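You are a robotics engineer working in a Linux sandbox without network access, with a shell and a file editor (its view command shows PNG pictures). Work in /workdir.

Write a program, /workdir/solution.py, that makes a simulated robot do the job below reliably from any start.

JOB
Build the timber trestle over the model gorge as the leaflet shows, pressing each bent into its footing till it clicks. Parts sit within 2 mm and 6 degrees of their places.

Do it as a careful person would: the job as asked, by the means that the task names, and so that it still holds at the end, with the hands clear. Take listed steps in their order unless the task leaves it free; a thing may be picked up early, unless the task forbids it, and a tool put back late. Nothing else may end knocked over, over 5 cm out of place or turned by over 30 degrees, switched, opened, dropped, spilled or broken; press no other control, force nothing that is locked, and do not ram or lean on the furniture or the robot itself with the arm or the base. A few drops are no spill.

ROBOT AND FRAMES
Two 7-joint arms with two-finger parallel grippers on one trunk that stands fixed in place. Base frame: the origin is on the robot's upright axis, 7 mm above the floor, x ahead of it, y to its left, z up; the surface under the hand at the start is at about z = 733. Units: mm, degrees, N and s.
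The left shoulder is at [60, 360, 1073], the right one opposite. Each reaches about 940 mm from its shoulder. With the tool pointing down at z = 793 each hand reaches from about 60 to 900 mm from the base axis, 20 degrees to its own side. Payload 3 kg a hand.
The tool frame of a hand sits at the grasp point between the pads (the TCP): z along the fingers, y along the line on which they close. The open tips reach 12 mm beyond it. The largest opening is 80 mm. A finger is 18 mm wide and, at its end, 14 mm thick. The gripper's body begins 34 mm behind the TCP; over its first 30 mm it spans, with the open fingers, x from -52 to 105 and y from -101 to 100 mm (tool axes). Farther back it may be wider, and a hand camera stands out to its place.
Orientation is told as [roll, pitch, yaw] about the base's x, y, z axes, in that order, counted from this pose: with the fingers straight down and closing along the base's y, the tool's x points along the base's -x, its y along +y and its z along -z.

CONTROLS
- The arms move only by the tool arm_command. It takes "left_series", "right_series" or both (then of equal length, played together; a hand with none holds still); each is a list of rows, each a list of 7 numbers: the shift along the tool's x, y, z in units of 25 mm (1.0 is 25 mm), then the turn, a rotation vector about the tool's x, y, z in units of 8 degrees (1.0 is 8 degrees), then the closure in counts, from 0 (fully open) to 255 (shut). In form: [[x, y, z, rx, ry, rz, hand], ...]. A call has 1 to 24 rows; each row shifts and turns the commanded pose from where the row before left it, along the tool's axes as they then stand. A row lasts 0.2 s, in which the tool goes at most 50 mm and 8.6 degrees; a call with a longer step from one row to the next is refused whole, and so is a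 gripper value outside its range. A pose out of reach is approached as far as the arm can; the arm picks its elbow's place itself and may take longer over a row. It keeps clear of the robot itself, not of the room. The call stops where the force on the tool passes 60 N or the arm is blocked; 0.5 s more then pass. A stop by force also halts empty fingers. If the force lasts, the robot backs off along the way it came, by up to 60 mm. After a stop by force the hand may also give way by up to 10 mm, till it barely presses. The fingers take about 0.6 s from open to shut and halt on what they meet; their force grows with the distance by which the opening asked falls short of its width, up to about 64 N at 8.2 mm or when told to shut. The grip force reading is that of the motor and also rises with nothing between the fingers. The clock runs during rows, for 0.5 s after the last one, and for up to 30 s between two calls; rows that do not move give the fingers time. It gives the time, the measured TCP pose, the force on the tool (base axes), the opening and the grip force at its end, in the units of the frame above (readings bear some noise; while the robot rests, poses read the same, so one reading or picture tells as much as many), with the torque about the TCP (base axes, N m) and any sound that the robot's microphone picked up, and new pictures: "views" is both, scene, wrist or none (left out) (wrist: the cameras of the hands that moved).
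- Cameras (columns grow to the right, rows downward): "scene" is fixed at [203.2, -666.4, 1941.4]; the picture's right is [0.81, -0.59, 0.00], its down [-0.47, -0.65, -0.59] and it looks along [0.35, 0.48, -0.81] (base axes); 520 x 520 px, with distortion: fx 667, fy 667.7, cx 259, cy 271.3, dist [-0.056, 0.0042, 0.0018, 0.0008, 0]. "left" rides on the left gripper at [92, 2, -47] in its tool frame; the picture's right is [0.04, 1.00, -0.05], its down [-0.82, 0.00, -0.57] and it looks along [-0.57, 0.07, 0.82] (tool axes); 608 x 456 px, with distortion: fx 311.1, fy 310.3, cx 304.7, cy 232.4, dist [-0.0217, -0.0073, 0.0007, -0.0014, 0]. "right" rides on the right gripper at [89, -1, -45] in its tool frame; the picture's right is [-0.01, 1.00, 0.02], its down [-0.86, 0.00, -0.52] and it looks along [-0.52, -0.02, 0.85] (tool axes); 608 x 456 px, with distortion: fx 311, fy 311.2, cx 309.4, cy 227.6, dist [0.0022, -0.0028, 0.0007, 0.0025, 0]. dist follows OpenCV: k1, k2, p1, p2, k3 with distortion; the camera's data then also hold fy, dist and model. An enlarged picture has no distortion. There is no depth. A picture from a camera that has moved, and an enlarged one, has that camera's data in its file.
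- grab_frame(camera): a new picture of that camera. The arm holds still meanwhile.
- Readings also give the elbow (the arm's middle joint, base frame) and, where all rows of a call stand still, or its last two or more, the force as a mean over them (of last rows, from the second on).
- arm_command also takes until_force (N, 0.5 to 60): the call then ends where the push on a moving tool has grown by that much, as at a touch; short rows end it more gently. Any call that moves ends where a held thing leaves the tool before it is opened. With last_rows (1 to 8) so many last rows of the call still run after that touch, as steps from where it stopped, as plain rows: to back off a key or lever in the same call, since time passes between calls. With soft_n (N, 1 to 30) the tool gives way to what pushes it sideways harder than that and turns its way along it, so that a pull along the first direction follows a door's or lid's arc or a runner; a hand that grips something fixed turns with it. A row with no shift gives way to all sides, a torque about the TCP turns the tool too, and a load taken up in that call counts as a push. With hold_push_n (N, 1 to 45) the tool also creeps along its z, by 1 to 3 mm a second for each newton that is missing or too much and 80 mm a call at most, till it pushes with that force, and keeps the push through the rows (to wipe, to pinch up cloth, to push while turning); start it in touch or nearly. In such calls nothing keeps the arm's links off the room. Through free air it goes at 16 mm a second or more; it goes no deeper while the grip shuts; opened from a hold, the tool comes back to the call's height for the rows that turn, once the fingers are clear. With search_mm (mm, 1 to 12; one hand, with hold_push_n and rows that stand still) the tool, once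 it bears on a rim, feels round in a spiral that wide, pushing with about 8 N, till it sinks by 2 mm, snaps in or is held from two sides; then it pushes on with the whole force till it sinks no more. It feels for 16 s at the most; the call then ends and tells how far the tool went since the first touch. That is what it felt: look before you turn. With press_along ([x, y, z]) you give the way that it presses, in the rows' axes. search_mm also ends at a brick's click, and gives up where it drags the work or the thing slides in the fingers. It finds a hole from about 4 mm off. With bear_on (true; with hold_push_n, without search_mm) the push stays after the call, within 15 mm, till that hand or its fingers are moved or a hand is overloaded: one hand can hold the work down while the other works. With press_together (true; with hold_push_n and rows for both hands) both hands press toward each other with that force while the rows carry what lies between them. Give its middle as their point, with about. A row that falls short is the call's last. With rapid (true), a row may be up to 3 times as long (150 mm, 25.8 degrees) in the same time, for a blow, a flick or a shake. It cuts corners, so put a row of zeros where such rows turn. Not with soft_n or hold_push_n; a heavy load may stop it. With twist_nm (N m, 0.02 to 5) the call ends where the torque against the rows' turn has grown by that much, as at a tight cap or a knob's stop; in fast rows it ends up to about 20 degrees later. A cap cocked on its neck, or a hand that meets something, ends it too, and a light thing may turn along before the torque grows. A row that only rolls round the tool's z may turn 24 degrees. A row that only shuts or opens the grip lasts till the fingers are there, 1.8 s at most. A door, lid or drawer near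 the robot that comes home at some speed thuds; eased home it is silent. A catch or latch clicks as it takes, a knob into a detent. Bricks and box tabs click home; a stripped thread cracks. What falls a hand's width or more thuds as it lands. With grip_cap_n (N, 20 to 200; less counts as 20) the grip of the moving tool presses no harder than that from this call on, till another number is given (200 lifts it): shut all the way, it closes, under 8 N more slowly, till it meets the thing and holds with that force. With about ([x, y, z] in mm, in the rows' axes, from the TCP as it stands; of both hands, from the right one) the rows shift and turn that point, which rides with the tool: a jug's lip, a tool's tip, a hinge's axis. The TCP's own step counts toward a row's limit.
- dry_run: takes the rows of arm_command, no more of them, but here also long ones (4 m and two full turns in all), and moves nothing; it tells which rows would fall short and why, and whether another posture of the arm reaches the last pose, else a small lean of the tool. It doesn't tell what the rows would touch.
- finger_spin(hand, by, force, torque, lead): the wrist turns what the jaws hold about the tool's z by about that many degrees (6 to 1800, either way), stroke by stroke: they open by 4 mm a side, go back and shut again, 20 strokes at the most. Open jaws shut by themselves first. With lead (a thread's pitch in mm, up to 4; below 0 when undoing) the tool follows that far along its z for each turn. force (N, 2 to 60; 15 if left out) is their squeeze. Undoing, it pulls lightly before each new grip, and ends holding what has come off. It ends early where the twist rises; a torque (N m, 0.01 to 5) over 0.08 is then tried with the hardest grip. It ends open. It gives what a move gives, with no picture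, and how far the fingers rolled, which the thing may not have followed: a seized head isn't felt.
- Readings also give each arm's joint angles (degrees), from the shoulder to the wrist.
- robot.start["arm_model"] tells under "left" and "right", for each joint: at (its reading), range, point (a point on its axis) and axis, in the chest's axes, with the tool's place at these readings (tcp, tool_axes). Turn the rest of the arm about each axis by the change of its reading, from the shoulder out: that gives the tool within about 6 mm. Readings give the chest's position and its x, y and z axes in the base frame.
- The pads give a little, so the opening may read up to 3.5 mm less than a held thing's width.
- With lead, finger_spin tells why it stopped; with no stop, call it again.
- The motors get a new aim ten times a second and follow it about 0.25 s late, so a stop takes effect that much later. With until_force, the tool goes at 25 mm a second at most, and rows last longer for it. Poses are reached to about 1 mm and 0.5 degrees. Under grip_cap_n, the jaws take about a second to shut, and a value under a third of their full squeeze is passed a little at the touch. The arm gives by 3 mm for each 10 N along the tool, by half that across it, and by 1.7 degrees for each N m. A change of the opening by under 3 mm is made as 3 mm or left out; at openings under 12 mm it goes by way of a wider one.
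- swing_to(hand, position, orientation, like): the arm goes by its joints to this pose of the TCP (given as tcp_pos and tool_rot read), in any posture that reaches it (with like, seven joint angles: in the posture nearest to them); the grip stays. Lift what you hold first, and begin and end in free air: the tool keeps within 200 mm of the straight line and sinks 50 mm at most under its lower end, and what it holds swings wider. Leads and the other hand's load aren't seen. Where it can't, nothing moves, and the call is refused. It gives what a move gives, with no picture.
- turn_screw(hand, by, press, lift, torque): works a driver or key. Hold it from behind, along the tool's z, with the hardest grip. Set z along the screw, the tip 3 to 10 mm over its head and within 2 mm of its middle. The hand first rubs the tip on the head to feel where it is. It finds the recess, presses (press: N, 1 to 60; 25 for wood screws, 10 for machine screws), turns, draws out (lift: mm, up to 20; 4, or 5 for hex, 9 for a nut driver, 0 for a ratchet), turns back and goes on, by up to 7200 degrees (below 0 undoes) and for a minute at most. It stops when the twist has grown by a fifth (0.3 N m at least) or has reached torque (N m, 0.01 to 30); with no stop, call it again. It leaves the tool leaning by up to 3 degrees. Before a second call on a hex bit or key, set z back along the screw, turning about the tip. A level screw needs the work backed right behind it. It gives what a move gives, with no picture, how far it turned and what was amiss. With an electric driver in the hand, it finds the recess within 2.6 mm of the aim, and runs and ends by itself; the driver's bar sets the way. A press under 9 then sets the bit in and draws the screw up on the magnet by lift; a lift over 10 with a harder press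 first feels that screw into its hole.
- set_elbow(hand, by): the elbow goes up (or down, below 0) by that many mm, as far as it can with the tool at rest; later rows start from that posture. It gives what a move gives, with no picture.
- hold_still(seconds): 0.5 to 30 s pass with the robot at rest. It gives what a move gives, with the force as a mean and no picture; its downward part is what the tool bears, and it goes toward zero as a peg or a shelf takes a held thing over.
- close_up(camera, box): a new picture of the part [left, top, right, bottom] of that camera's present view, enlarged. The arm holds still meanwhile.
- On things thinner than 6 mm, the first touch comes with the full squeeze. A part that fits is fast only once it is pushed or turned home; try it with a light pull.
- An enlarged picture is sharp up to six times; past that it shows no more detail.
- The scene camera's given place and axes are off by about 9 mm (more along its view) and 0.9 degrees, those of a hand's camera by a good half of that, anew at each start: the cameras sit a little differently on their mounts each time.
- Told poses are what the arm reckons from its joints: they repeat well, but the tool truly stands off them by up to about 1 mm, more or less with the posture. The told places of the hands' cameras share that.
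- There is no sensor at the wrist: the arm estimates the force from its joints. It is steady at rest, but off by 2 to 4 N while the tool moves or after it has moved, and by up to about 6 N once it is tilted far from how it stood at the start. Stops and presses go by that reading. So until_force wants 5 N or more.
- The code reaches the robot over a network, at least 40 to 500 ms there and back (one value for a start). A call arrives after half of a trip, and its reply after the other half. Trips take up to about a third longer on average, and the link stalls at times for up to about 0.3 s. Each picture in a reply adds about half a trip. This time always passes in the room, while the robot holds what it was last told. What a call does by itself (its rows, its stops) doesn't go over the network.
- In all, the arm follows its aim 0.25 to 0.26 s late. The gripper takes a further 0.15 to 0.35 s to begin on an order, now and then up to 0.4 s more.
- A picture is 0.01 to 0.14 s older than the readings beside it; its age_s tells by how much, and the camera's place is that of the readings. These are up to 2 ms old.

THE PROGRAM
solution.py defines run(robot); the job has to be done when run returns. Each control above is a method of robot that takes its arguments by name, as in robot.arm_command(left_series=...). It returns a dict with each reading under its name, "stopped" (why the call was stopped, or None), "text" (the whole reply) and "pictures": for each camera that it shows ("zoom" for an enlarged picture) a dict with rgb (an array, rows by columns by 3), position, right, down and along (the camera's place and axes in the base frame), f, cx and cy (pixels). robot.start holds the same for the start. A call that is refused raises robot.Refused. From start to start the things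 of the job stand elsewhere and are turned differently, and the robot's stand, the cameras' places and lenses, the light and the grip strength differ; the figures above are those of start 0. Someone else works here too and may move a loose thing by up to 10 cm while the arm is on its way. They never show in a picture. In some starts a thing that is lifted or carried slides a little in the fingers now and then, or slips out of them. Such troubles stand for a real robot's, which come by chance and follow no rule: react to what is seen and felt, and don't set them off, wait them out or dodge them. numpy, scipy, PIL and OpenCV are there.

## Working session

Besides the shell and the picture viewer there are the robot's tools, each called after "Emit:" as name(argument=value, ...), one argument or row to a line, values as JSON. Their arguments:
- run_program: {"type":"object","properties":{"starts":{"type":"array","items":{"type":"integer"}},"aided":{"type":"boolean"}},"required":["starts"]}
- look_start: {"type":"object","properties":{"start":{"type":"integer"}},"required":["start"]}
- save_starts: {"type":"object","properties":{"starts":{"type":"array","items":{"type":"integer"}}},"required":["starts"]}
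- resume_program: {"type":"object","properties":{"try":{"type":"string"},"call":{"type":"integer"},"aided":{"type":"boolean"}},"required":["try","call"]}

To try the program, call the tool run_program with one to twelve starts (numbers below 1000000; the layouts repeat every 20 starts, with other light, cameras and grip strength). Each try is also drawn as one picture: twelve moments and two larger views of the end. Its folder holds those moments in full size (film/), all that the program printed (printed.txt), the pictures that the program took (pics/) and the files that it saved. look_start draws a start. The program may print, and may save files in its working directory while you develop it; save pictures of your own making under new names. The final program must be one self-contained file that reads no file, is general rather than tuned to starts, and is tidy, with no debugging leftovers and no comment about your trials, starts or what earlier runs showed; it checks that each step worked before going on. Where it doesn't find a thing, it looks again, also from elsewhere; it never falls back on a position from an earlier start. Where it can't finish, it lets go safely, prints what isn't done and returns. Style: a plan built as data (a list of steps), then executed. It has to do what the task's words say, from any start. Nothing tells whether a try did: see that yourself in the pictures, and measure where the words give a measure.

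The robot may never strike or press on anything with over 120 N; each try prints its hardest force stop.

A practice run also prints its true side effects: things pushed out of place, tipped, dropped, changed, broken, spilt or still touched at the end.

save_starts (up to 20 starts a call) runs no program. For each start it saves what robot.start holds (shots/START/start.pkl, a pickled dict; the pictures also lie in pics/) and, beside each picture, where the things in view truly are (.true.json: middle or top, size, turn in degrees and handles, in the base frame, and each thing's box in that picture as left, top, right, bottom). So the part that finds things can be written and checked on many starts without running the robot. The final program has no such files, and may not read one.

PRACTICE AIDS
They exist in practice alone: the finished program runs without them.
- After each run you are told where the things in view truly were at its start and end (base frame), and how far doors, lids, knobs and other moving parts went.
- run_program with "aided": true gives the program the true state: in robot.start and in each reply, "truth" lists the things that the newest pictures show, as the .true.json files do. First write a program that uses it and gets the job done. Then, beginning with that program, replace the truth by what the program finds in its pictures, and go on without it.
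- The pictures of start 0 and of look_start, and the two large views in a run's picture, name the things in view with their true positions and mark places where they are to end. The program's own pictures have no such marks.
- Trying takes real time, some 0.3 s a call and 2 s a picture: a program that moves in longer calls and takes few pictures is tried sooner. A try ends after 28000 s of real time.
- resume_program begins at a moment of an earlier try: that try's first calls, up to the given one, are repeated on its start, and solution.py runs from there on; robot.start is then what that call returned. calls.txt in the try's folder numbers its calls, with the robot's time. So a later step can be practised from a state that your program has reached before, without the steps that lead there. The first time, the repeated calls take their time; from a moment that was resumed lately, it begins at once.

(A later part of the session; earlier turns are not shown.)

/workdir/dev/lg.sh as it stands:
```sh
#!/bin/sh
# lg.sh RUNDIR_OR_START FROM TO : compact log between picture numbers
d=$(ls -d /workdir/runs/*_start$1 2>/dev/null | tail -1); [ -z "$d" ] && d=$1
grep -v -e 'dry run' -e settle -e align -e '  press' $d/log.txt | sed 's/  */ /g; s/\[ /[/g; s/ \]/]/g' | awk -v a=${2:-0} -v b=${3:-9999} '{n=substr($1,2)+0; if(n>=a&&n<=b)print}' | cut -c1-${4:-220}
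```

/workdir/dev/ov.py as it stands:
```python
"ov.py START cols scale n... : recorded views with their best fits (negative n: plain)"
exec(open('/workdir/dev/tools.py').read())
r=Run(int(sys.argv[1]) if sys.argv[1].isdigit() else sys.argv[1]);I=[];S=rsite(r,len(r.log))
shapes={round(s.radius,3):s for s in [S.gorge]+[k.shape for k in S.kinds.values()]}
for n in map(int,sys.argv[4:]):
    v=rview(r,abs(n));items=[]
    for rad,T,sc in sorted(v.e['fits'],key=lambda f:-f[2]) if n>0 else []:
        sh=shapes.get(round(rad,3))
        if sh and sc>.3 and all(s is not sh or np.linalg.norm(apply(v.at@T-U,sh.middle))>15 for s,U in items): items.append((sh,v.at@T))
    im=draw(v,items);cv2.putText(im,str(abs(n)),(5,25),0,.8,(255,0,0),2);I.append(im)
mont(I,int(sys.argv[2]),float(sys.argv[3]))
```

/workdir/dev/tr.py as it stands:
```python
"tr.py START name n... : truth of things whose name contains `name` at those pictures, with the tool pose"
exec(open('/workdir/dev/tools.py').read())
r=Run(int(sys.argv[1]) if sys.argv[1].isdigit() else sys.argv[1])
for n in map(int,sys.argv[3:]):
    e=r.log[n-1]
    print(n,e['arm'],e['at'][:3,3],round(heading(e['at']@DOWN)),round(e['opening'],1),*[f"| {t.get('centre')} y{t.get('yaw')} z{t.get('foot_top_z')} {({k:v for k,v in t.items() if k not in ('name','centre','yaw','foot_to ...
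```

Emit:
run_program(
  starts=[80,81,82,83,85,86,87,88,90,94],
  aided=true,
)

```text
start 80: the program ran to its end; ended at 1186 s after 683 calls; force stops 0; side effects: none; picture: runs/023_start80/film.png
truly, at the start (base frame, mm): stone abutment middle [792.0, -232.0, 755.0], turned -142.0 degrees; fire barrel platform middle [490.0, -77.0, 742.0], turned -86.0 degrees; stone abutment middle [872.0, -280.0, 742.0], turned -152.0 degrees; fire barrel platform middle [536.0, -210.0, 742.0], turned -104.0 degrees; stringer span middle [631.0, -225.0, 752.0], turned -84.0 degrees; stringer span middle [685.0, -220.0, 752.0], turned -84.0 degrees; stringer span middle [739.0, -215.0, 752.0], turned -84.0 degrees; bridge track middle [635.0, 5.0, 758.0], turned -84.0 degrees; short trestle bent middle [598.0, 295.0, 765.0], turned 85.0 degrees; medium trestle bent middle [712.0, 248.0, 775.0], turned 93.0 degrees; tall trestle bent middle [621.0, 201.0, 781.0], turned 93.0 degrees; medium trestle bent middle [713.0, 301.0, 775.0], turned 83.0 degrees; short trestle bent middle [615.0, 228.0, 765.0], turned 96.0 degrees; contact cleaner can middle [635.0, 453.0, 798.0], turned -47.0 degrees; model gorge middle [713.0, 13.0, 779.0], turned -84.0 degrees; trestle board middle [692.0, 11.0, 743.0], turned -84.0 degrees
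truly, at the end (base frame, mm): fire barrel platform middle [745.0, -31.0, 834.0], turned -84.0 degrees; stone abutment middle [726.0, -117.0, 816.0], turned -84.0 degrees; fire barrel platform middle [681.0, 56.0, 834.0], turned -84.0 degrees; stringer span middle [722.0, -81.0, 830.0], turned -84.0 degrees; stringer span middle [703.0, 105.0, 830.0], turned -84.0 degrees; stringer span middle [713.0, 12.0, 830.0], turned -84.0 degrees; bridge track middle [713.0, 12.0, 837.0], turned -84.0 degrees; short trestle bent middle [704.0, 105.0, 808.0], turned 96.0 degrees; medium trestle bent middle [708.0, 59.0, 799.0], turned 96.0 degrees; tall trestle bent middle [713.0, 12.0, 793.0], turned 95.0 degrees; medium trestle bent middle [717.0, -34.0, 799.0], turned 96.0 degrees; short trestle bent middle [722.0, -81.0, 808.0], turned 96.0 degrees; contact cleaner can middle [635.0, 453.0, 798.0], turned -47.0 degrees
The trestle is built.

start 81: the program ran to its end; ended at 1129 s after 652 calls; force stops 0; side effects: none; picture: runs/023_start81/film.png
truly, at the start (base frame, mm): stone abutment middle [809.0, -165.0, 758.0], turned -51.0 degrees; fire barrel platform middle [543.0, -233.0, 745.0], turned 103.0 degrees; stone abutment middle [773.0, -325.0, 758.0], turned -164.0 degrees; fire barrel platform middle [566.0, 64.0, 759.0], turned 85.0 degrees; stringer span middle [601.0, -282.0, 755.0], turned -90.0 degrees; stringer span middle [658.0, -282.0, 755.0], turned -90.0 degrees; stringer span middle [716.0, -281.0, 755.0], turned -90.0 degrees; bridge track middle [627.0, -39.0, 762.0], turned -90.0 degrees; short trestle bent middle [608.0, 225.0, 770.0], turned 87.0 degrees; medium trestle bent middle [761.0, 179.0, 780.0], turned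 93.0 degrees; tall trestle bent middle [612.0, 176.0, 787.0], turned 85.0 degrees; medium trestle bent middle [742.0, 232.0, 780.0], turned 90.0 degrees; short trestle bent middle [628.0, 199.0, 770.0], turned -90.0 degrees; model gorge middle [711.0, -38.0, 784.0], turned -90.0 degrees; trestle board middle [689.0, -38.0, 747.0], turned -90.0 degrees
truly, at the end (base frame, mm): stone abutment middle [711.0, -176.0, 824.0], turned -90.0 degrees; fire barrel platform middle [681.0, 11.0, 842.0], turned 91.0 degrees; stone abutment middle [710.0, 100.0, 824.0], turned -90.0 degrees; fire barrel platform middle [739.0, -87.0, 842.0], turned 90.0 degrees; stringer span middle [710.0, 62.0, 839.0], turned -90.0 degrees; stringer span middle [710.0, -38.0, 839.0], turned -90.0 degrees; stringer span middle [711.0, -137.0, 839.0], turned -90.0 degrees; bridge track middle [710.0, -37.0, 846.0], turned -90.0 degrees; short trestle bent middle [711.0, -137.0, 816.0], turned 90.0 degrees; medium trestle bent middle [710.0, 12.0, 806.0], turned 90.0 degrees; tall trestle bent middle [710.0, -38.0, 799.0], turned 90.0 degrees; medium trestle bent middle [711.0, -88.0, 806.0], turned 90.0 degrees; short trestle bent middle [710.0, 61.0, 816.0], turned -90.0 degrees
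The trestle is built.

start 82: the program ran to its end; ended at 1938 s after 1140 calls; force stops 1, the hardest at 61 N; side effects: none; picture: runs/023_start82/film.png
truly, at the start (base frame, mm): stone abutment middle [708.0, -310.0, 765.0], turned -70.0 degrees; fire barrel platform middle [538.0, 122.0, 766.0], turned -153.0 degrees; stone abutment middle [808.0, -241.0, 751.0], turned -136.0 degrees; fire barrel platform middle [497.0, 2.0, 752.0], turned -9.0 degrees; stringer span middle [542.0, -246.0, 762.0], turned -92.0 degrees; stringer span middle [600.0, -249.0, 762.0], turned -92.0 degrees; stringer span middle [657.0, -251.0, 762.0], turned -92.0 degrees; bridge track middle [581.0, -6.0, 769.0], turned -93.0 degrees; short trestle bent middle [595.0, 275.0, 777.0], turned -92.0 degrees; medium trestle bent middle [706.0, 221.0, 786.0], turned 88.0 degrees; tall trestle bent middle [599.0, 166.0, 793.0], turned 104.0 degrees; medium trestle bent middle [690.0, 256.0, 786.0], turned 78.0 degrees; short trestle bent middle [599.0, 246.0, 777.0], turned 87.0 degrees; model gorge middle [663.0, -10.0, 791.0], turned -92.0 degrees; trestle board middle [642.0, -9.0, 753.0], turned -92.0 degrees; rail cleaner bottle middle [618.0, 606.0, 818.0], turned -163.0 degrees
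truly, at the end (base frame, mm): stone abutment middle [670.0, 128.0, 830.0], turned -93.0 degrees; fire barrel platform middle [538.0, 122.0, 766.0], turned -153.0 degrees; stone abutment middle [657.0, -147.0, 830.0], turned -93.0 degrees; fire barrel platform middle [497.0, 2.0, 752.0], turned -9.0 degrees; stringer span middle [668.0, 89.0, 845.0], turned -92.0 degrees; stringer span middle [442.0, 230.0, 748.0], turned -93.0 degrees; stringer span middle [423.0, -230.0, 748.0], turned -93.0 degrees; bridge track middle [431.0, 0.0, 747.0], turned -92.0 degrees; short trestle bent middle [668.0, 89.0, 822.0], turned -92.0 degrees; medium trestle bent middle [666.0, 40.0, 812.0], turned 87.0 degrees; tall trestle bent middle [664.0, -10.0, 805.0], turned 88.0 degrees; medium trestle bent middle [662.0, -59.0, 812.0], turned 87.0 degrees; short trestle bent middle [659.0, -108.0, 822.0], turned 88.0 degrees; rail cleaner bottle middle [618.0, 606.0, 818.0], turned -163.0 degrees
Setback (check the stringer on the left): it does not sit right.
Setback (check the stringer on the left): stopped in row 7 (right hand): the force on the tool passed its limit at 61 N (the readings are from after the stop); the commanded pose is now the measured one.
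Setback (check the stringer on the left): it has slid too far in the fingers.
Setback (check the stringer on the left): it has slid too far in the fingers.
Setback (check the stringer on the left): it has slid too far in the fingers.
Setback (check the stringer on the left): it has slid too far in the fingers.
Setback (check the stringer on the left): it has slid too far in the fingers.
Setback (check the stringer on the left): it has slid too far in the fingers.
Setback (check the stringer on the left): it has slid too far in the fingers.
Setback (check the stringer on the left): it has slid too far in the fingers.
Setback (check the stringer on the left): it has slid too far in the fingers.
Setback (check the stringer on the left): it has slid too far in the fingers.
Setback (check the stringer on the left): it has slid too far in the fingers.
Setback (check the stringer on the left): it has slid too far in the fingers.
Stopped: it was not possible to check the stringer on the left. Not done: check the stringer on the left; fit the stringer in the middle; check the stringer in the middle; fit the stringer on the right; check the stringer on the right; fit the track in the middle; check the track in the middle; fit the platform on the left; check the platform on the left; fit the platform on the right; check the platform on the right; check the track in the middle; check the platform on the left.

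start 83: the program ran to its end; ended at 1560 s after 772 calls; force stops 0; side effects: none; picture: runs/023_start83/film.png
truly, at the start (base frame, mm): stone abutment middle [735.0, -158.0, 762.0], turned 177.0 degrees; fire barrel platform middle [560.0, 205.0, 762.0], turned 55.0 degrees; stone abutment middle [787.0, -227.0, 748.0], turned 18.0 degrees; fire barrel platform middle [481.0, -263.0, 749.0], turned -34.0 degrees; stringer span middle [545.0, -289.0, 759.0], turned -93.0 degrees; stringer span middle [601.0, -293.0, 759.0], turned -93.0 degrees; stringer span middle [657.0, -296.0, 759.0], turned -93.0 degrees; bridge track middle [586.0, -55.0, 765.0], turned -93.0 degrees; short trestle bent middle [619.0, 205.0, 773.0], turned 82.0 degrees; medium trestle bent middle [715.0, 187.0, 782.0], turned 99.0 degrees; tall trestle bent middle [593.0, 153.0, 789.0], turned 95.0 degrees; medium trestle bent middle [698.0, 231.0, 782.0], turned 74.0 degrees; short trestle bent middle [603.0, 176.0, 773.0], turned 87.0 degrees; model gorge middle [667.0, -60.0, 787.0], turned -93.0 degrees; trestle board middle [646.0, -59.0, 750.0], turned -93.0 degrees
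truly, at the end (base frame, mm): stone abutment middle [676.0, 74.0, 825.0], turned 86.0 degrees; fire barrel platform middle [643.0, -10.0, 843.0], turned -3.0 degrees; stone abutment middle [659.0, -194.0, 825.0], turned -95.0 degrees; fire barrel platform middle [692.0, -110.0, 843.0], turned -94.0 degrees; stringer span middle [674.0, 36.0, 840.0], turned -94.0 degrees; stringer span middle [668.0, -60.0, 840.0], turned -94.0 degrees; stringer span middle [662.0, -157.0, 840.0], turned -93.0 degrees; bridge track middle [668.0, -60.0, 847.0], turned -93.0 degrees; short trestle bent middle [674.0, 36.0, 817.0], turned 87.0 degrees; medium trestle bent middle [671.0, -12.0, 808.0], turned 87.0 degrees; tall trestle bent middle [667.0, -60.0, 801.0], turned 87.0 degrees; medium trestle bent middle [664.0, -108.0, 808.0], turned 87.0 degrees; short trestle bent middle [661.0, -156.0, 817.0], turned 86.0 degrees
Setback (fit the platform on the right): it is no longer where it was.
The trestle is built.

start 85: the program ran to its end; ended at 1446 s after 737 calls; force stops 1, the hardest at 60 N; side effects: none; picture: runs/023_start85/film.png
truly, at the start (base frame, mm): stone abutment middle [704.0, -316.0, 743.0], turned 20.0 degrees; fire barrel platform middle [590.0, 9.0, 757.0], turned 7.0 degrees; stone abutment middle [774.0, -273.0, 757.0], turned 15.0 degrees; fire barrel platform middle [596.0, 131.0, 757.0], turned -120.0 degrees; stringer span middle [586.0, -204.0, 754.0], turned -96.0 degrees; stringer span middle [643.0, -210.0, 754.0], turned -96.0 degrees; stringer span middle [699.0, -217.0, 754.0], turned -96.0 degrees; bridge track middle [640.0, 32.0, 760.0], turned -96.0 degrees; short trestle bent middle [664.0, 282.0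, 768.0], turned 97.0 degrees; medium trestle bent middle [785.0, 232.0, 778.0], turned 86.0 degrees; tall trestle bent middle [663.0, 221.0, 785.0], turned 84.0 degrees; medium trestle bent middle [791.0, 277.0, 778.0], turned 77.0 degrees; short trestle bent middle [674.0, 250.0, 768.0], turned 77.0 degrees; model gorge middle [722.0, 23.0, 782.0], turned -96.0 degrees; trestle board middle [700.0, 25.0, 745.0], turned -96.0 degrees; instant glue bottle middle [551.0, 485.0, 792.0], turned -102.0 degrees
truly, at the end (base frame, mm): stone abutment middle [576.0, -172.0, 758.0], turned -1.0 degrees; fire barrel platform middle [698.0, 74.0, 839.0], turned -7.0 degrees; stone abutment middle [736.0, 158.0, 821.0], turned 84.0 degrees; fire barrel platform middle [744.0, -29.0, 839.0], turned -97.0 degrees; stringer span middle [732.0, 120.0, 836.0], turned -96.0 degrees; stringer span middle [711.0, -75.0, 836.0], turned -97.0 degrees; stringer span middle [721.0, 22.0, 836.0], turned -96.0 degrees; bridge track middle [721.0, 23.0, 843.0], turned -96.0 degrees; short trestle bent middle [732.0, 120.0, 813.0], turned 84.0 degrees; medium trestle bent middle [727.0, 71.0, 803.0], turned 84.0 degrees; tall trestle bent middle [721.0, 23.0, 796.0], turned 84.0 degrees; medium trestle bent middle [716.0, -26.0, 803.0], turned 84.0 degrees; short trestle bent middle [711.0, -75.0, 813.0], turned 83.0 degrees; instant glue bottle middle [551.0, 485.0, 792.0], turned -102.0 degrees
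Setback (fit the stringer in the middle): the fingers met something.
Setback (fit the platform on the left): stopped in row 18 (right hand): the force on the tool passed its limit at 60 N (the readings are from after the stop); the commanded pose is now the measured one.
The trestle is built.

start 86: the program ran to its end; ended at 1029 s after 597 calls; force stops 0; side effects: none; picture: runs/023_start86/film.png
truly, at the start (base frame, mm): stone abutment middle [807.0, -339.0, 745.0], turned 160.0 degrees; fire barrel platform middle [552.0, 127.0, 746.0], turned -176.0 degrees; stone abutment middle [837.0, -251.0, 758.0], turned 161.0 degrees; fire barrel platform middle [561.0, -212.0, 746.0], turned 45.0 degrees; stringer span middle [650.0, -218.0, 755.0], turned -86.0 degrees; stringer span middle [704.0, -215.0, 755.0], turned -86.0 degrees; stringer span middle [757.0, -211.0, 755.0], turned -86.0 degrees; bridge track middle [660.0, 9.0, 761.0], turned -86.0 degrees; short trestle bent middle [621.0, 289.0, 769.0], turned 83.0 degrees; medium trestle bent middle [753.0, 234.0, 778.0], turned 94.0 degrees; tall trestle bent middle [650.0, 189.0, 785.0], turned 94.0 degrees; medium trestle bent middle [747.0, 295.0, 778.0], turned 100.0 degrees; short trestle bent middle [647.0, 231.0, 769.0], turned 94.0 degrees; contact cleaner can middle [685.0, -489.0, 802.0], turned 151.0 degrees; model gorge middle [738.0, 15.0, 782.0], turned -86.0 degrees; trestle board middle [718.0, 13.0, 747.0], turned -86.0 degrees
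truly, at the end (base frame, mm): stone abutment middle [748.0, -113.0, 819.0], turned 94.0 degrees; fire barrel platform middle [769.0, -29.0, 836.0], turned -176.0 degrees; stone abutment middle [729.0, 143.0, 819.0], turned 94.0 degrees; fire barrel platform middle [709.0, 59.0, 836.0], turned 94.0 degrees; stringer span middle [732.0, 107.0, 833.0], turned -86.0 degrees; stringer span middle [745.0, -78.0, 833.0], turned -86.0 degrees; stringer span middle [739.0, 14.0, 833.0], turned -86.0 degrees; bridge track middle [739.0, 14.0, 840.0], turned -86.0 degrees; short trestle bent middle [732.0, 107.0, 811.0], turned 93.0 degrees; medium trestle bent middle [742.0, -31.0, 802.0], turned 94.0 degrees; tall trestle bent middle [739.0, 15.0, 796.0], turned 94.0 degrees; medium trestle bent middle [735.0, 61.0, 802.0], turned 94.0 degrees; short trestle bent middle [745.0, -78.0, 811.0], turned 93.0 degrees; contact cleaner can middle [685.0, -489.0, 802.0], turned 151.0 degrees
The trestle is built.

start 87: the program ran to its end; ended at 1556 s after 774 calls; force stops 0; side effects: none; picture: runs/023_start87/film.png
truly, at the start (base frame, mm): stone abutment middle [845.0, -279.0, 750.0], turned 130.0 degrees; fire barrel platform middle [650.0, 370.0, 751.0], turned -27.0 degrees; stone abutment middle [822.0, -73.0, 763.0], turned 123.0 degrees; fire barrel platform middle [567.0, 151.0, 751.0], turned 152.0 degrees; stringer span middle [657.0, -203.0, 761.0], turned -84.0 degrees; stringer span middle [711.0, -197.0, 761.0], turned -84.0 degrees; stringer span middle [765.0, -191.0, 761.0], turned -84.0 degrees; bridge track middle [658.0, 27.0, 766.0], turned -84.0 degrees; short trestle bent middle [613.0, 268.0, 774.0], turned 111.0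 degrees; medium trestle bent middle [721.0, 267.0, 783.0], turned 104.0 degrees; tall trestle bent middle [637.0, 187.0, 790.0], turned 91.0 degrees; medium trestle bent middle [737.0, 302.0, 783.0], turned 96.0 degrees; short trestle bent middle [613.0, 233.0, 774.0], turned 93.0 degrees; model gorge middle [736.0, 35.0, 788.0], turned -84.0 degrees; trestle board middle [715.0, 33.0, 752.0], turned -84.0 degrees; rail cleaner bottle middle [732.0, 452.0, 818.0], turned -83.0 degrees
truly, at the end (base frame, mm): stone abutment middle [722.0, 164.0, 825.0], turned 96.0 degrees; fire barrel platform middle [704.0, 79.0, 842.0], turned -83.0 degrees; stone abutment middle [750.0, -93.0, 825.0], turned 96.0 degrees; fire barrel platform middle [768.0, -8.0, 842.0], turned -174.0 degrees; stringer span middle [726.0, 128.0, 839.0], turned -84.0 degrees; stringer span middle [737.0, 35.0, 839.0], turned -83.0 degrees; stringer span middle [747.0, -57.0, 839.0], turned -84.0 degrees; bridge track middle [736.0, 36.0, 846.0], turned -84.0 degrees; short trestle bent middle [726.0, 128.0, 817.0], turned 96.0 degrees; medium trestle bent middle [741.0, -11.0, 808.0], turned 96.0 degrees; tall trestle bent middle [736.0, 36.0, 801.0], turned 96.0 degrees; medium trestle bent middle [731.0, 82.0, 808.0], turned 96.0 degrees; short trestle bent middle [747.0, -57.0, 817.0], turned 96.0 degrees
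Setback (fit the track in the middle): it is no longer where it was.
The trestle is built.

start 88: the program ran to its end; ended at 1733 s after 864 calls; force stops 0; side effects: none; picture: runs/023_start88/film.png
truly, at the start (base frame, mm): stone abutment middle [817.0, -92.0, 756.0], turned 120.0 degrees; fire barrel platform middle [610.0, 225.0, 756.0], turned -142.0 degrees; stone abutment middle [837.0, -273.0, 744.0], turned -140.0 degrees; fire barrel platform middle [512.0, -67.0, 743.0], turned 104.0 degrees; stringer span middle [635.0, -197.0, 753.0], turned -89.0 degrees; stringer span middle [688.0, -196.0, 753.0], turned -89.0 degrees; stringer span middle [742.0, -196.0, 753.0], turned -89.0 degrees; bridge track middle [658.0, 30.0, 759.0], turned -89.0 degrees; short trestle bent middle [654.0, 310.0, 766.0], turned 87.0 degrees; medium trestle bent middle [769.0, 265.0, 776.0], turned -96.0 degrees; tall trestle bent middle [662.0, 193.0, 782.0], turned 103.0 degrees; medium trestle bent middle [772.0, 309.0, 776.0], turned 91.0 degrees; short trestle bent middle [653.0, 274.0, 766.0], turned 78.0 degrees; model gorge middle [736.0, 31.0, 780.0], turned -89.0 degrees; trestle board middle [716.0, 31.0, 745.0], turned -89.0 degrees
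truly, at the end (base frame, mm): stone abutment middle [737.0, -99.0, 817.0], turned 90.0 degrees; fire barrel platform middle [763.0, -17.0, 834.0], turned -89.0 degrees; stone abutment middle [734.0, 158.0, 817.0], turned 92.0 degrees; fire barrel platform middle [708.0, 76.0, 834.0], turned -89.0 degrees; stringer span middle [734.0, 122.0, 831.0], turned -90.0 degrees; stringer span middle [735.0, 29.0, 831.0], turned -90.0 degrees; stringer span middle [737.0, -63.0, 831.0], turned -90.0 degrees; bridge track middle [736.0, 29.0, 837.0], turned -89.0 degrees; short trestle bent middle [735.0, 122.0, 809.0], turned 90.0 degrees; medium trestle bent middle [736.0, -17.0, 800.0], turned -90.0 degrees; tall trestle bent middle [736.0, 30.0, 793.0], turned 90.0 degrees; medium trestle bent middle [735.0, 76.0, 800.0], turned 91.0 degrees; short trestle bent middle [737.0, -63.0, 809.0], turned 90.0 degrees
Setback (fit the short bent on the left): it cannot be made out in the fingers.
Setback (fit the abutment on the left): it is no longer where it was.
Setback (fit the platform on the left): it has slid too far in the fingers.
The trestle is built.

start 90: the program ran to its end; ended at 1453 s after 747 calls; force stops 0; side effects: none; picture: runs/023_start90/film.png
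truly, at the start (base frame, mm): stone abutment middle [867.0, -448.0, 745.0], turned -61.0 degrees; fire barrel platform middle [552.0, -285.0, 745.0], turned -160.0 degrees; stone abutment middle [808.0, -292.0, 758.0], turned 74.0 degrees; fire barrel platform middle [581.0, -225.0, 745.0], turned -37.0 degrees; stringer span middle [634.0, -344.0, 755.0], turned -92.0 degrees; stringer span middle [691.0, -346.0, 755.0], turned -92.0 degrees; stringer span middle [748.0, -348.0, 755.0], turned -92.0 degrees; bridge track middle [668.0, -103.0, 762.0], turned -92.0 degrees; short trestle bent middle [670.0, 198.0, 770.0], turned 86.0 degrees; medium trestle bent middle [790.0, 108.0, 780.0], turned 91.0 degrees; tall trestle bent middle [676.0, 89.0, 787.0], turned 88.0 degrees; medium trestle bent middle [792.0, 174.0, 780.0], turned 88.0 degrees; short trestle bent middle [673.0, 120.0, 770.0], turned 87.0 degrees
truly, at the end (base frame, mm): stone abutment middle [747.0, -242.0, 824.0], turned -93.0 degrees; fire barrel platform middle [724.0, -55.0, 842.0], turned 178.0 degrees; stone abutment middle [755.0, 32.0, 824.0], turned -92.0 degrees; fire barrel platform middle [778.0, -156.0, 842.0], turned 178.0 degrees; stringer span middle [754.0, -7.0, 838.0], turned -92.0 degrees; stringer span middle [751.0, -105.0, 838.0], turned -92.0 degrees; stringer span middle [748.0, -204.0, 838.0], turned -92.0 degrees; bridge track middle [751.0, -105.0, 846.0], turned -92.0 degrees; short trestle bent middle [754.0, -7.0, 815.0], turned 88.0 degrees; medium trestle bent middle [752.0, -56.0, 805.0], turned 88.0 degrees; tall trestle bent middle [751.0, -105.0, 799.0], turned 88.0 degrees; medium trestle bent middle [749.0, -155.0, 805.0], turned 88.0 degrees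; short trestle bent middle [748.0, -204.0, 815.0], turned 88.0 degrees
Setback (fit the track in the middle): stopped in row 6 (right hand): the held thing left the tool; the commanded pose is now the measured one.
Setback (fit the track in the middle): stopped in row 4 (right hand): the held thing left the tool; the commanded pose is now the measured one.
The trestle is built.

start 94: the program ran to its end; ended at 1568 s after 759 calls; force stops 0; side effects: none; picture: runs/023_start94/film.png
truly, at the start (base frame, mm): stone abutment middle [773.0, -322.0, 747.0], turned 85.0 degrees; fire barrel platform middle [537.0, -203.0, 748.0], turned -17.0 degrees; stone abutment middle [858.0, -75.0, 754.0], turned 82.0 degrees; fire barrel platform middle [578.0, 29.0, 746.0], turned -111.0 degrees; stringer span middle [638.0, -224.0, 758.0], turned -89.0 degrees; stringer span middle [692.0, -223.0, 758.0], turned -89.0 degrees; stringer span middle [746.0, -222.0, 758.0], turned -89.0 degrees; bridge track middle [660.0, 5.0, 764.0], turned -89.0 degrees; short trestle bent middle [651.0, 284.0, 771.0], turned 97.0 degrees; medium trestle bent middle [770.0, 239.0, 781.0], turned 96.0 degrees; tall trestle bent middle [645.0, 201.0, 787.0], turned 94.0 degrees; medium trestle bent middle [764.0, 273.0, 781.0], turned 91.0 degrees; short trestle bent middle [657.0, 229.0, 771.0], turned 91.0 degrees; model gorge middle [738.0, 7.0, 785.0], turned -89.0 degrees; trestle board middle [717.0, 6.0, 749.0], turned -89.0 degrees
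truly, at the end (base frame, mm): stone abutment middle [735.0, 137.0, 822.0], turned 90.0 degrees; fire barrel platform middle [710.0, 53.0, 839.0], turned 1.0 degrees; stone abutment middle [740.0, -123.0, 822.0], turned 91.0 degrees; fire barrel platform middle [765.0, -39.0, 839.0], turned -179.0 degrees; stringer span middle [740.0, -86.0, 836.0], turned -88.0 degrees; stringer span middle [738.0, 7.0, 836.0], turned -89.0 degrees; stringer span middle [736.0, 100.0, 836.0], turned -89.0 degrees; bridge track middle [738.0, 7.0, 843.0], turned -89.0 degrees; short trestle bent middle [736.0, 100.0, 814.0], turned 91.0 degrees; medium trestle bent middle [737.0, 54.0, 805.0], turned 91.0 degrees; tall trestle bent middle [738.0, 7.0, 798.0], turned 91.0 degrees; medium trestle bent middle [738.0, -40.0, 805.0], turned 91.0 degrees; short trestle bent middle [739.0, -86.0, 814.0], turned 91.0 degrees
Setback (fit the stringer on the left): it is no longer where it was.
Setback (fit the stringer on the left): the fingers met something.
Setback (fit the track in the middle): it slipped in the fingers.
The trestle is built.
```

```bash
cd /workdir; grep -n "STEP\|!!" runs/023_start85/log.txt | cut -c1-120 | sed -n '15,50p'
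```

```text
170:[ 82  911] STEP fit the abutment on the left
191:[ 92  976] STEP check the abutment on the left
195:[ 94  980] STEP fit the abutment on the right
216:[104 1043] STEP check the abutment on the right
220:[106 1046] STEP fit the stringer on the left
238:[113 1099] STEP check the stringer on the left
242:[115 1102] STEP fit the stringer in the middle
247:[116 1117] !! Setback (fit the stringer in the middle): the fingers met something.
267:[125 1159] STEP check the stringer in the middle
271:[127 1162] STEP fit the stringer on the right
301:[141 1233] STEP check the stringer on the right
305:[143 1236] STEP fit the track in the middle
329:[156 1313] STEP check the track in the middle
334:[159 1317] STEP fit the platform on the left
343:[163 1357] !! Setback (fit the platform on the left): stopped in row 18 (right hand): the force on the tool passed i
364:[175 1442] STEP check the platform on the left
368:[177 1445] STEP fit the platform on the right
393:[189 1519] STEP check the platform on the right
397:[191 1522] STEP check the track in the middle
403:[194 1532] STEP check the platform on the left
408:[196 1540] !! The trestle is built.
```

```bash
cd /workdir && sh dev/lg.sh 85 115 118 260; echo; sh dev/lg.sh 85 159 168 330; python3 dev/tr.py 85 abutment 141 156 159 162 163 164 165 166 168 170 175; python3 dev/tr.py 85 stringer 115 116 117 118;  python3 dev/ov.py 85 4 0.6 116 -117 -118 160 161 162 163 -164
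```

```text
[115 1102] CHECK [0.21 -0.01 0.38 -0.21 -0.05 0.19] [0.87 0.85] [0.22 0.57]
[115 1102] STEP fit the stringer in the middle
[115 1107] GRASP stringer right 15 from [643. -210. 753.] 0 [-0. -0. 84.] [0. -0. 84.] 25 12 to [721. 22. 829.] 0
[116 1112] pregrasp 50 [-0.15 -0.42 0.13 0.01 0.02 -0.] 0.93
[116 1117] !! Setback (fit the stringer in the middle): the fingers met something.
[118 1123] board [-0.33 0.29 -0. 0. -0. -0.03] 0.91
[118 1124] GRASP stringer right 15 from [699. -216. 753.] 0 [-0. -0. 84.] [0. -0. 84.] 25 12 to [721. 22. 829.] 0

[159 1317] CHECK [-0.02 -0.09 0.01 0.01 -0.05 0.02] [0.68 0.68 0.77] [0.62 0.18]
[159 1317] STEP fit the platform on the left
[162 1332] found platf[589, 9, 756]L0:0.90
[162 1334] GRASP platform left 4 from [589. 9. 756.] 0 [-0. -0. 7.] [0. 0. -6.] 12 12 to [699. 74. 829.] 0
[163 1338] pregrasp 50 [0.16 -0.16 0.3 0.15 0.22 -0.07] 0.94
[163 1347] closed [0.1 0.08 -0.68] 11.3 12.1 [0.1 1.2 3.6]
[163 1354] watcher [59.09 -251.01 385.89] [23.7 8.73 97.63]
[163 1357] ** MOVE right stopped in row 18 (right hand): the force on the tool passed its limit at 60 N (the readings are from after the stop); the commanded pose is now the measured one [694.6 -166. 1128.8] [731.77 -130.76 1128.85] [23.7 8.73 97.63] [-1.4 1. 0.6] 79.8 [3.2, 22.0, 9.4, 81.6, 19.2, 81.0, -80.5] []
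[163 1357] !! Setback (fit the platform on the left): stopped in row 18 (right hand): the force on the tool passed its limit at 60 N (the readings are from after the stop); the commanded pose is now the measured one.
[165 1376] board [-0.61 0.27 0. -0. 0. 0.07] 0.88
[168 1388] found platf[522, 0, 743]L0:0.88
[168 1389] GRASP platform left 4 from [522. 0. 743.] 0 [0. -0. -7.] [0. 0. -6.] 12 12 to [699. 74. 829.] 0
141 right [712.91 -51.12 844.98] 84 24.6 | [576.0, -172.0, 758.0] y-1.0 z[748.0, 768.0] {'tilt': 90} | [736.0, 158.0, 821.0] y84.0 z[813.0, 830.0] {'tilt': 0}
156 right [720.91  14.44 852.21] 84 31.6 | [576.0, -172.0, 758.0] y-1.0 z[748.0, 768.0] {'tilt': 90} | [736.0, 158.0, 821.0] y84.0 z[813.0, 830.0] {'tilt': 0}
159 right [720.32  14.53 902.31] 84 79.8 | [576.0, -172.0, 758.0] y-1.0 z[748.0, 768.0] {'tilt': 90} | [736.0, 158.0, 821.0] y84.0 z[813.0, 830.0] {'tilt': 0}
162 left [608.16 -15.07 942.36] -127 80.0 | [576.0, -172.0, 758.0] y-1.0 z[748.0, 768.0] {'tilt': 90} | [736.0, 158.0, 821.0] y84.0 z[813.0, 830.0] {'tilt': 0}
163 left [584.87   8.43 814.21] 7 80.0 | [576.0, -172.0, 758.0] y-1.0 z[748.0, 768.0] {'tilt': 90} | [736.0, 158.0, 821.0] y84.0 z[813.0, 830.0] {'tilt': 0}
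164 left [686.43   3.26 966.58] 33 80.0 | [576.0, -172.0, 758.0] y-1.0 z[748.0, 768.0] {'tilt': 90} | [736.0, 158.0, 821.0] y84.0 z[813.0, 830.0] {'tilt': 0}
165 left [710.52  78.93 971.42] -62 80.0 | [576.0, -172.0, 758.0] y-1.0 z[748.0, 768.0] {'tilt': 90} | [736.0, 158.0, 821.0] y84.0 z[813.0, 830.0] {'tilt': 0}
166 left [486.34 -20.01 961.92] 34 80.0 | [576.0, -172.0, 758.0] y-1.0 z[748.0, 768.0] {'tilt': 90} | [736.0, 158.0, 821.0] y84.0 z[813.0, 830.0] {'tilt': 0}
168 left [541.6  -22.45 945.46] -127 80.0 | [576.0, -172.0, 758.0] y-1.0 z[748.0, 768.0] {'tilt': 90} | [736.0, 158.0, 821.0] y84.0 z[813.0, 830.0] {'tilt': 0}
170 right [ 742.99 -139.15 1052.65] 86 79.8 | [576.0, -172.0, 758.0] y-1.0 z[748.0, 768.0] {'tilt': 90} | [736.0, 158.0, 821.0] y84.0 z[813.0, 830.0] {'tilt': 0}
175 left [694.29  74.82 849.15] -7 11.3 | [576.0, -172.0, 758.0] y-1.0 z[748.0, 768.0] {'tilt': 90} | [736.0, 158.0, 821.0] y84.0 z[813.0, 830.0] {'tilt': 0}
115 left [735.19 145.13 895.37] -97 80.0 | [643.0, -210.0, 754.0] y-96.0 z[748.0, 759.0] {'tilt': 0} | [699.0, -216.0, 754.0] y-96.0 z[748.0, 759.0] {'tilt': 0} | [732.0, 120.0, 836.0] y-96.0 z[830.0, 842.0] {'tilt': 0}
116 right [ 639.6  -233.46  812.74] 84 80.0 | [643.0, -210.0, 754.0] y-96.0 z[748.0, 759.0] {'tilt': 0} | [699.0, -216.0, 754.0] y-96.0 z[748.0, 759.0] {'tilt': 0} | [732.0, 120.0, 836.0] y-96.0 z[830.0, 842.0] {'tilt': 0}
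117 right [699.85  55.41 983.11] -24 79.5 | [643.0, -210.0, 754.0] y-96.0 z[748.0, 759.0] {'tilt': 0} | [699.0, -216.0, 754.0] y-96.0 z[748.0, 759.0] {'tilt': 0} | [732.0, 120.0, 836.0] y-96.0 z[830.0, 842.0] {'tilt': 0}
118 right [697.71 -22.04 988.98] 70 79.5 | [643.0, -210.0, 754.0] y-96.0 z[748.0, 759.0] {'tilt': 0} | [699.0, -216.0, 754.0] y-96.0 z[748.0, 759.0] {'tilt': 0} | [732.0, 120.0, 836.0] y-96.0 z[830.0, 842.0] {'tilt': 0}
```

View /tmp/m.png

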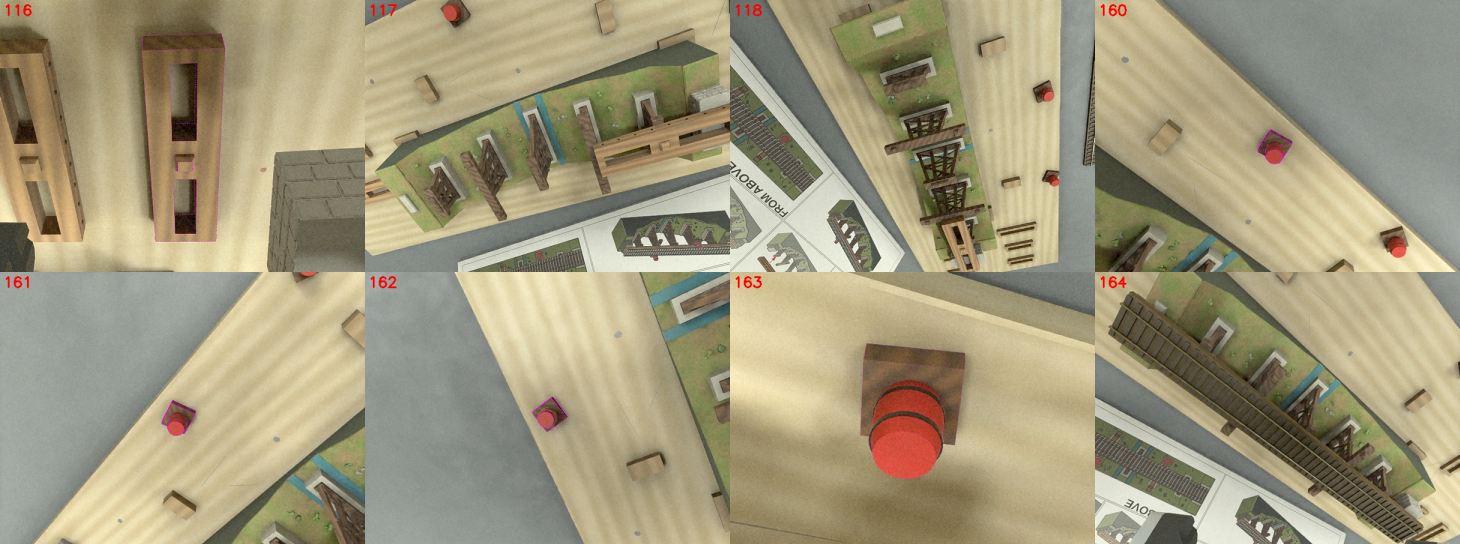

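```bash
cd /workdir && sh dev/lg.sh 85 94 113 260; python3 dev/tr.py 85 abutment 98 100 104 106 107 108 109 111 113 115| cut -c1-110; python3 dev/ov.py 85 4 0.6 103 104 105 106 107 108 109 110
```

```text
[94 980] CHECK [0.31 0.11 0.3 0.49 0.8 -0.48] [0.73 0.74] [0.26 0.68]
[94 980] STEP fit the abutment on the right
[97 998] found abutm[704, -316, 743]L1:0.75
[97 1000] GRASP abutment right 5 from [704. -316. 743.] 1 [0. -1. -70.] [-0. -0. -6.] 20 12 to [706. -113. 812.] 0
[98 1005] pregrasp 50 [-0.5 0.75 0.29 0.23 0.3 0.15] 0.79
[98 1010] closed [0.4 0.19 -0.72] 19.1 19.6 [0.2 0.9 0.3]
[98 1017] watcher [-239.99 136.79 299.11] [-28.15 -13.38 -41.18]
[100 1022] in hand [-1.24 0.65 0.15] [-0.1 -1.72 -1.08] [0.78 0.84] [164, 139] off [1.77 0.09 15.6] [0.32 -1.61 1.04]
[102 1030] in hand [-0.15 -0.26 -0.] [-0.17 0.12 0.11] [0.73 0.88] [166, 139] off [-0.7 -0.43 6.76] [0.46 -0.19 -0.02]
[102 1034] touch [0.06 0.28 1.05] [-0.05 -0.2 -0.02] [1. 1. 0.9] 0
[104 1037] in hand [0.11 -0.07 -0.06] [0.07 -0.16 0.29] [0.72 0.91] [165, 139] off [0.15 0.25 1.2] [-0.16 -0.35 -0.27]
[104 1043] STEP check the abutment on the right
[106 1046] CHECK [1.21 0.41 -0.55 0.89 -0.32 0.29] [0.41 0.57] [1.37 -0.3]
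[106 1046] STEP fit the stringer on the left
[106 1053] GRASP stringer left 15 from [586. -204. 753.] 0 [-0. -0. -96.] [0. -0. -96.] 25 12 to [732. 120. 829.] 0
[107 1058] pregrasp 50 [-0.2 0.28 0.21 0.06 0.01 -0.03] 0.9
[107 1063] closed [-0.7 0.1 -0.09] 24.4 25.4 [0.9 0.6 1.7]
[107 1072] watcher [-76.77 -212.49 289.29] [36.8 -7.12 65.78]
[109 1081] in hand [-0.96 0.22 0.31] [-0.16 0.03 -0.25] [0.9 0.8] [614, 505] off [-0.49 0.04 15.61] [-0.11 -0.09 0.64]
[111 1088] in hand [-0.11 -0.11 0.01] [-0. -0.05 -0.03] [0.9 0.78] [617, 508] off [0.1 -0.35 5.34] [-0.18 -0.06 0.13]
[111 1092] touch [0.01 0.02 0.17] [-0.03 0.15 -0.01] [0.2 1.8 1.2] 0
[113 1095] in hand [0.06 -0.15 -0.22] [-0.05 -0.05 0.07] [0.88 0.8] [555, 510] off [0.21 0.29 0.32] [-0.18 0.05 -0.01]
[113 1099] STEP check the stringer on the left
98 right [ 704.39 -319.68  801.94] -70 80.0 | [704.0, -316.0, 743.0] y20.0 z[734.0, 752.0] {'tilt': 0} | [736.
100 right [ 709.46 -113.64  844.69] -6 19.1 | [708.0, -113.0, 836.0] y84.0 z[827.0, 845.0] {'tilt': 1} | [736.
104 right [ 708.2  -113.03  830.2 ] -7 19.1 | [706.0, -113.0, 822.0] y83.0 z[813.0, 831.0] {'tilt': 1} | [736.
106 right [ 707.71 -113.26  880.28] -7 80.0 | [710.0, -84.0, 872.0] y85.0 z[862.0, 881.0] {'tilt': 4} | [736.0
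107 left [ 592.34 -179.35  810.76] -96 80.0 | [329.0, -468.0, 1064.0] y92.0 z[1054.0, 1074.0] {'tilt': 4} | [7
108 right [ 658.67  -82.28 1053.62] 62 80.0 | [632.0, -67.0, 1050.0] y158.0 z[1030.0, 1071.0] {'tilt': 39} | [
109 left [733.88 144.38 860.77] -96 24.4 | [632.0, -67.0, 1050.0] y158.0 z[1030.0, 1071.0] {'tilt': 39} | [736
111 left [734.82 144.09 850.49] -96 24.4 | [632.0, -67.0, 1050.0] y158.0 z[1030.0, 1071.0] {'tilt': 39} | [736
113 left [735.17 144.65 845.24] -97 24.4 | [632.0, -67.0, 1050.0] y158.0 z[1030.0, 1071.0] {'tilt': 39} | [736
115 left [735.19 145.13 895.37] -97 80.0 | [632.0, -67.0, 1050.0] y158.0 z[1030.0, 1071.0] {'tilt': 39} | [736
```

View /tmp/m.png

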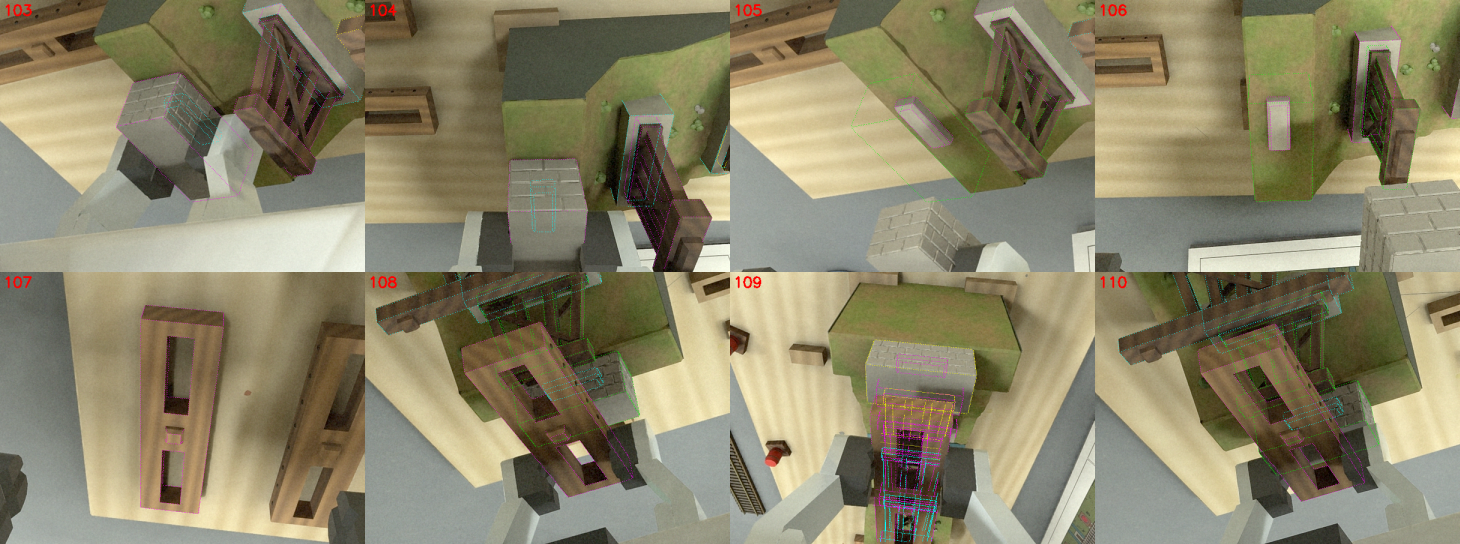

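```bash
cd /workdir; ls runs/023_start85 runs/023_start85/film; grep -n "limit" runs/023_start85/calls.txt | cut -c1-200; head -3 runs/023_start85/calls.txt | cut -c1-200; n=$(grep -n "STEP fit the stringer on the left" runs/023_start82/log.txt | cut -c1-20); echo $n; grep "STEP" runs/023_start82/log.txt | tail -3
```

```text
runs/023_start85:
calls.txt
film
film.png
log.pkl
log.txt
pics
printed.txt
solution.py

runs/023_start85/film:
00_0s.png
01_36s.png
02_83s.png
03_150s.png
04_221s.png
05_330s.png
06_516s.png
07_710s.png
08_880s.png
09_1029s.png
10_1275s.png
11_1446s.png
1 0.2 s dry_run
2 3.6 s arm_command
3 5.8 s swing_to
200:[100 847] STEP
[ 98  844] STEP check the abutment on the right
[100  847] STEP fit the stringer on the left
[107  889] STEP check the stringer on the left
```

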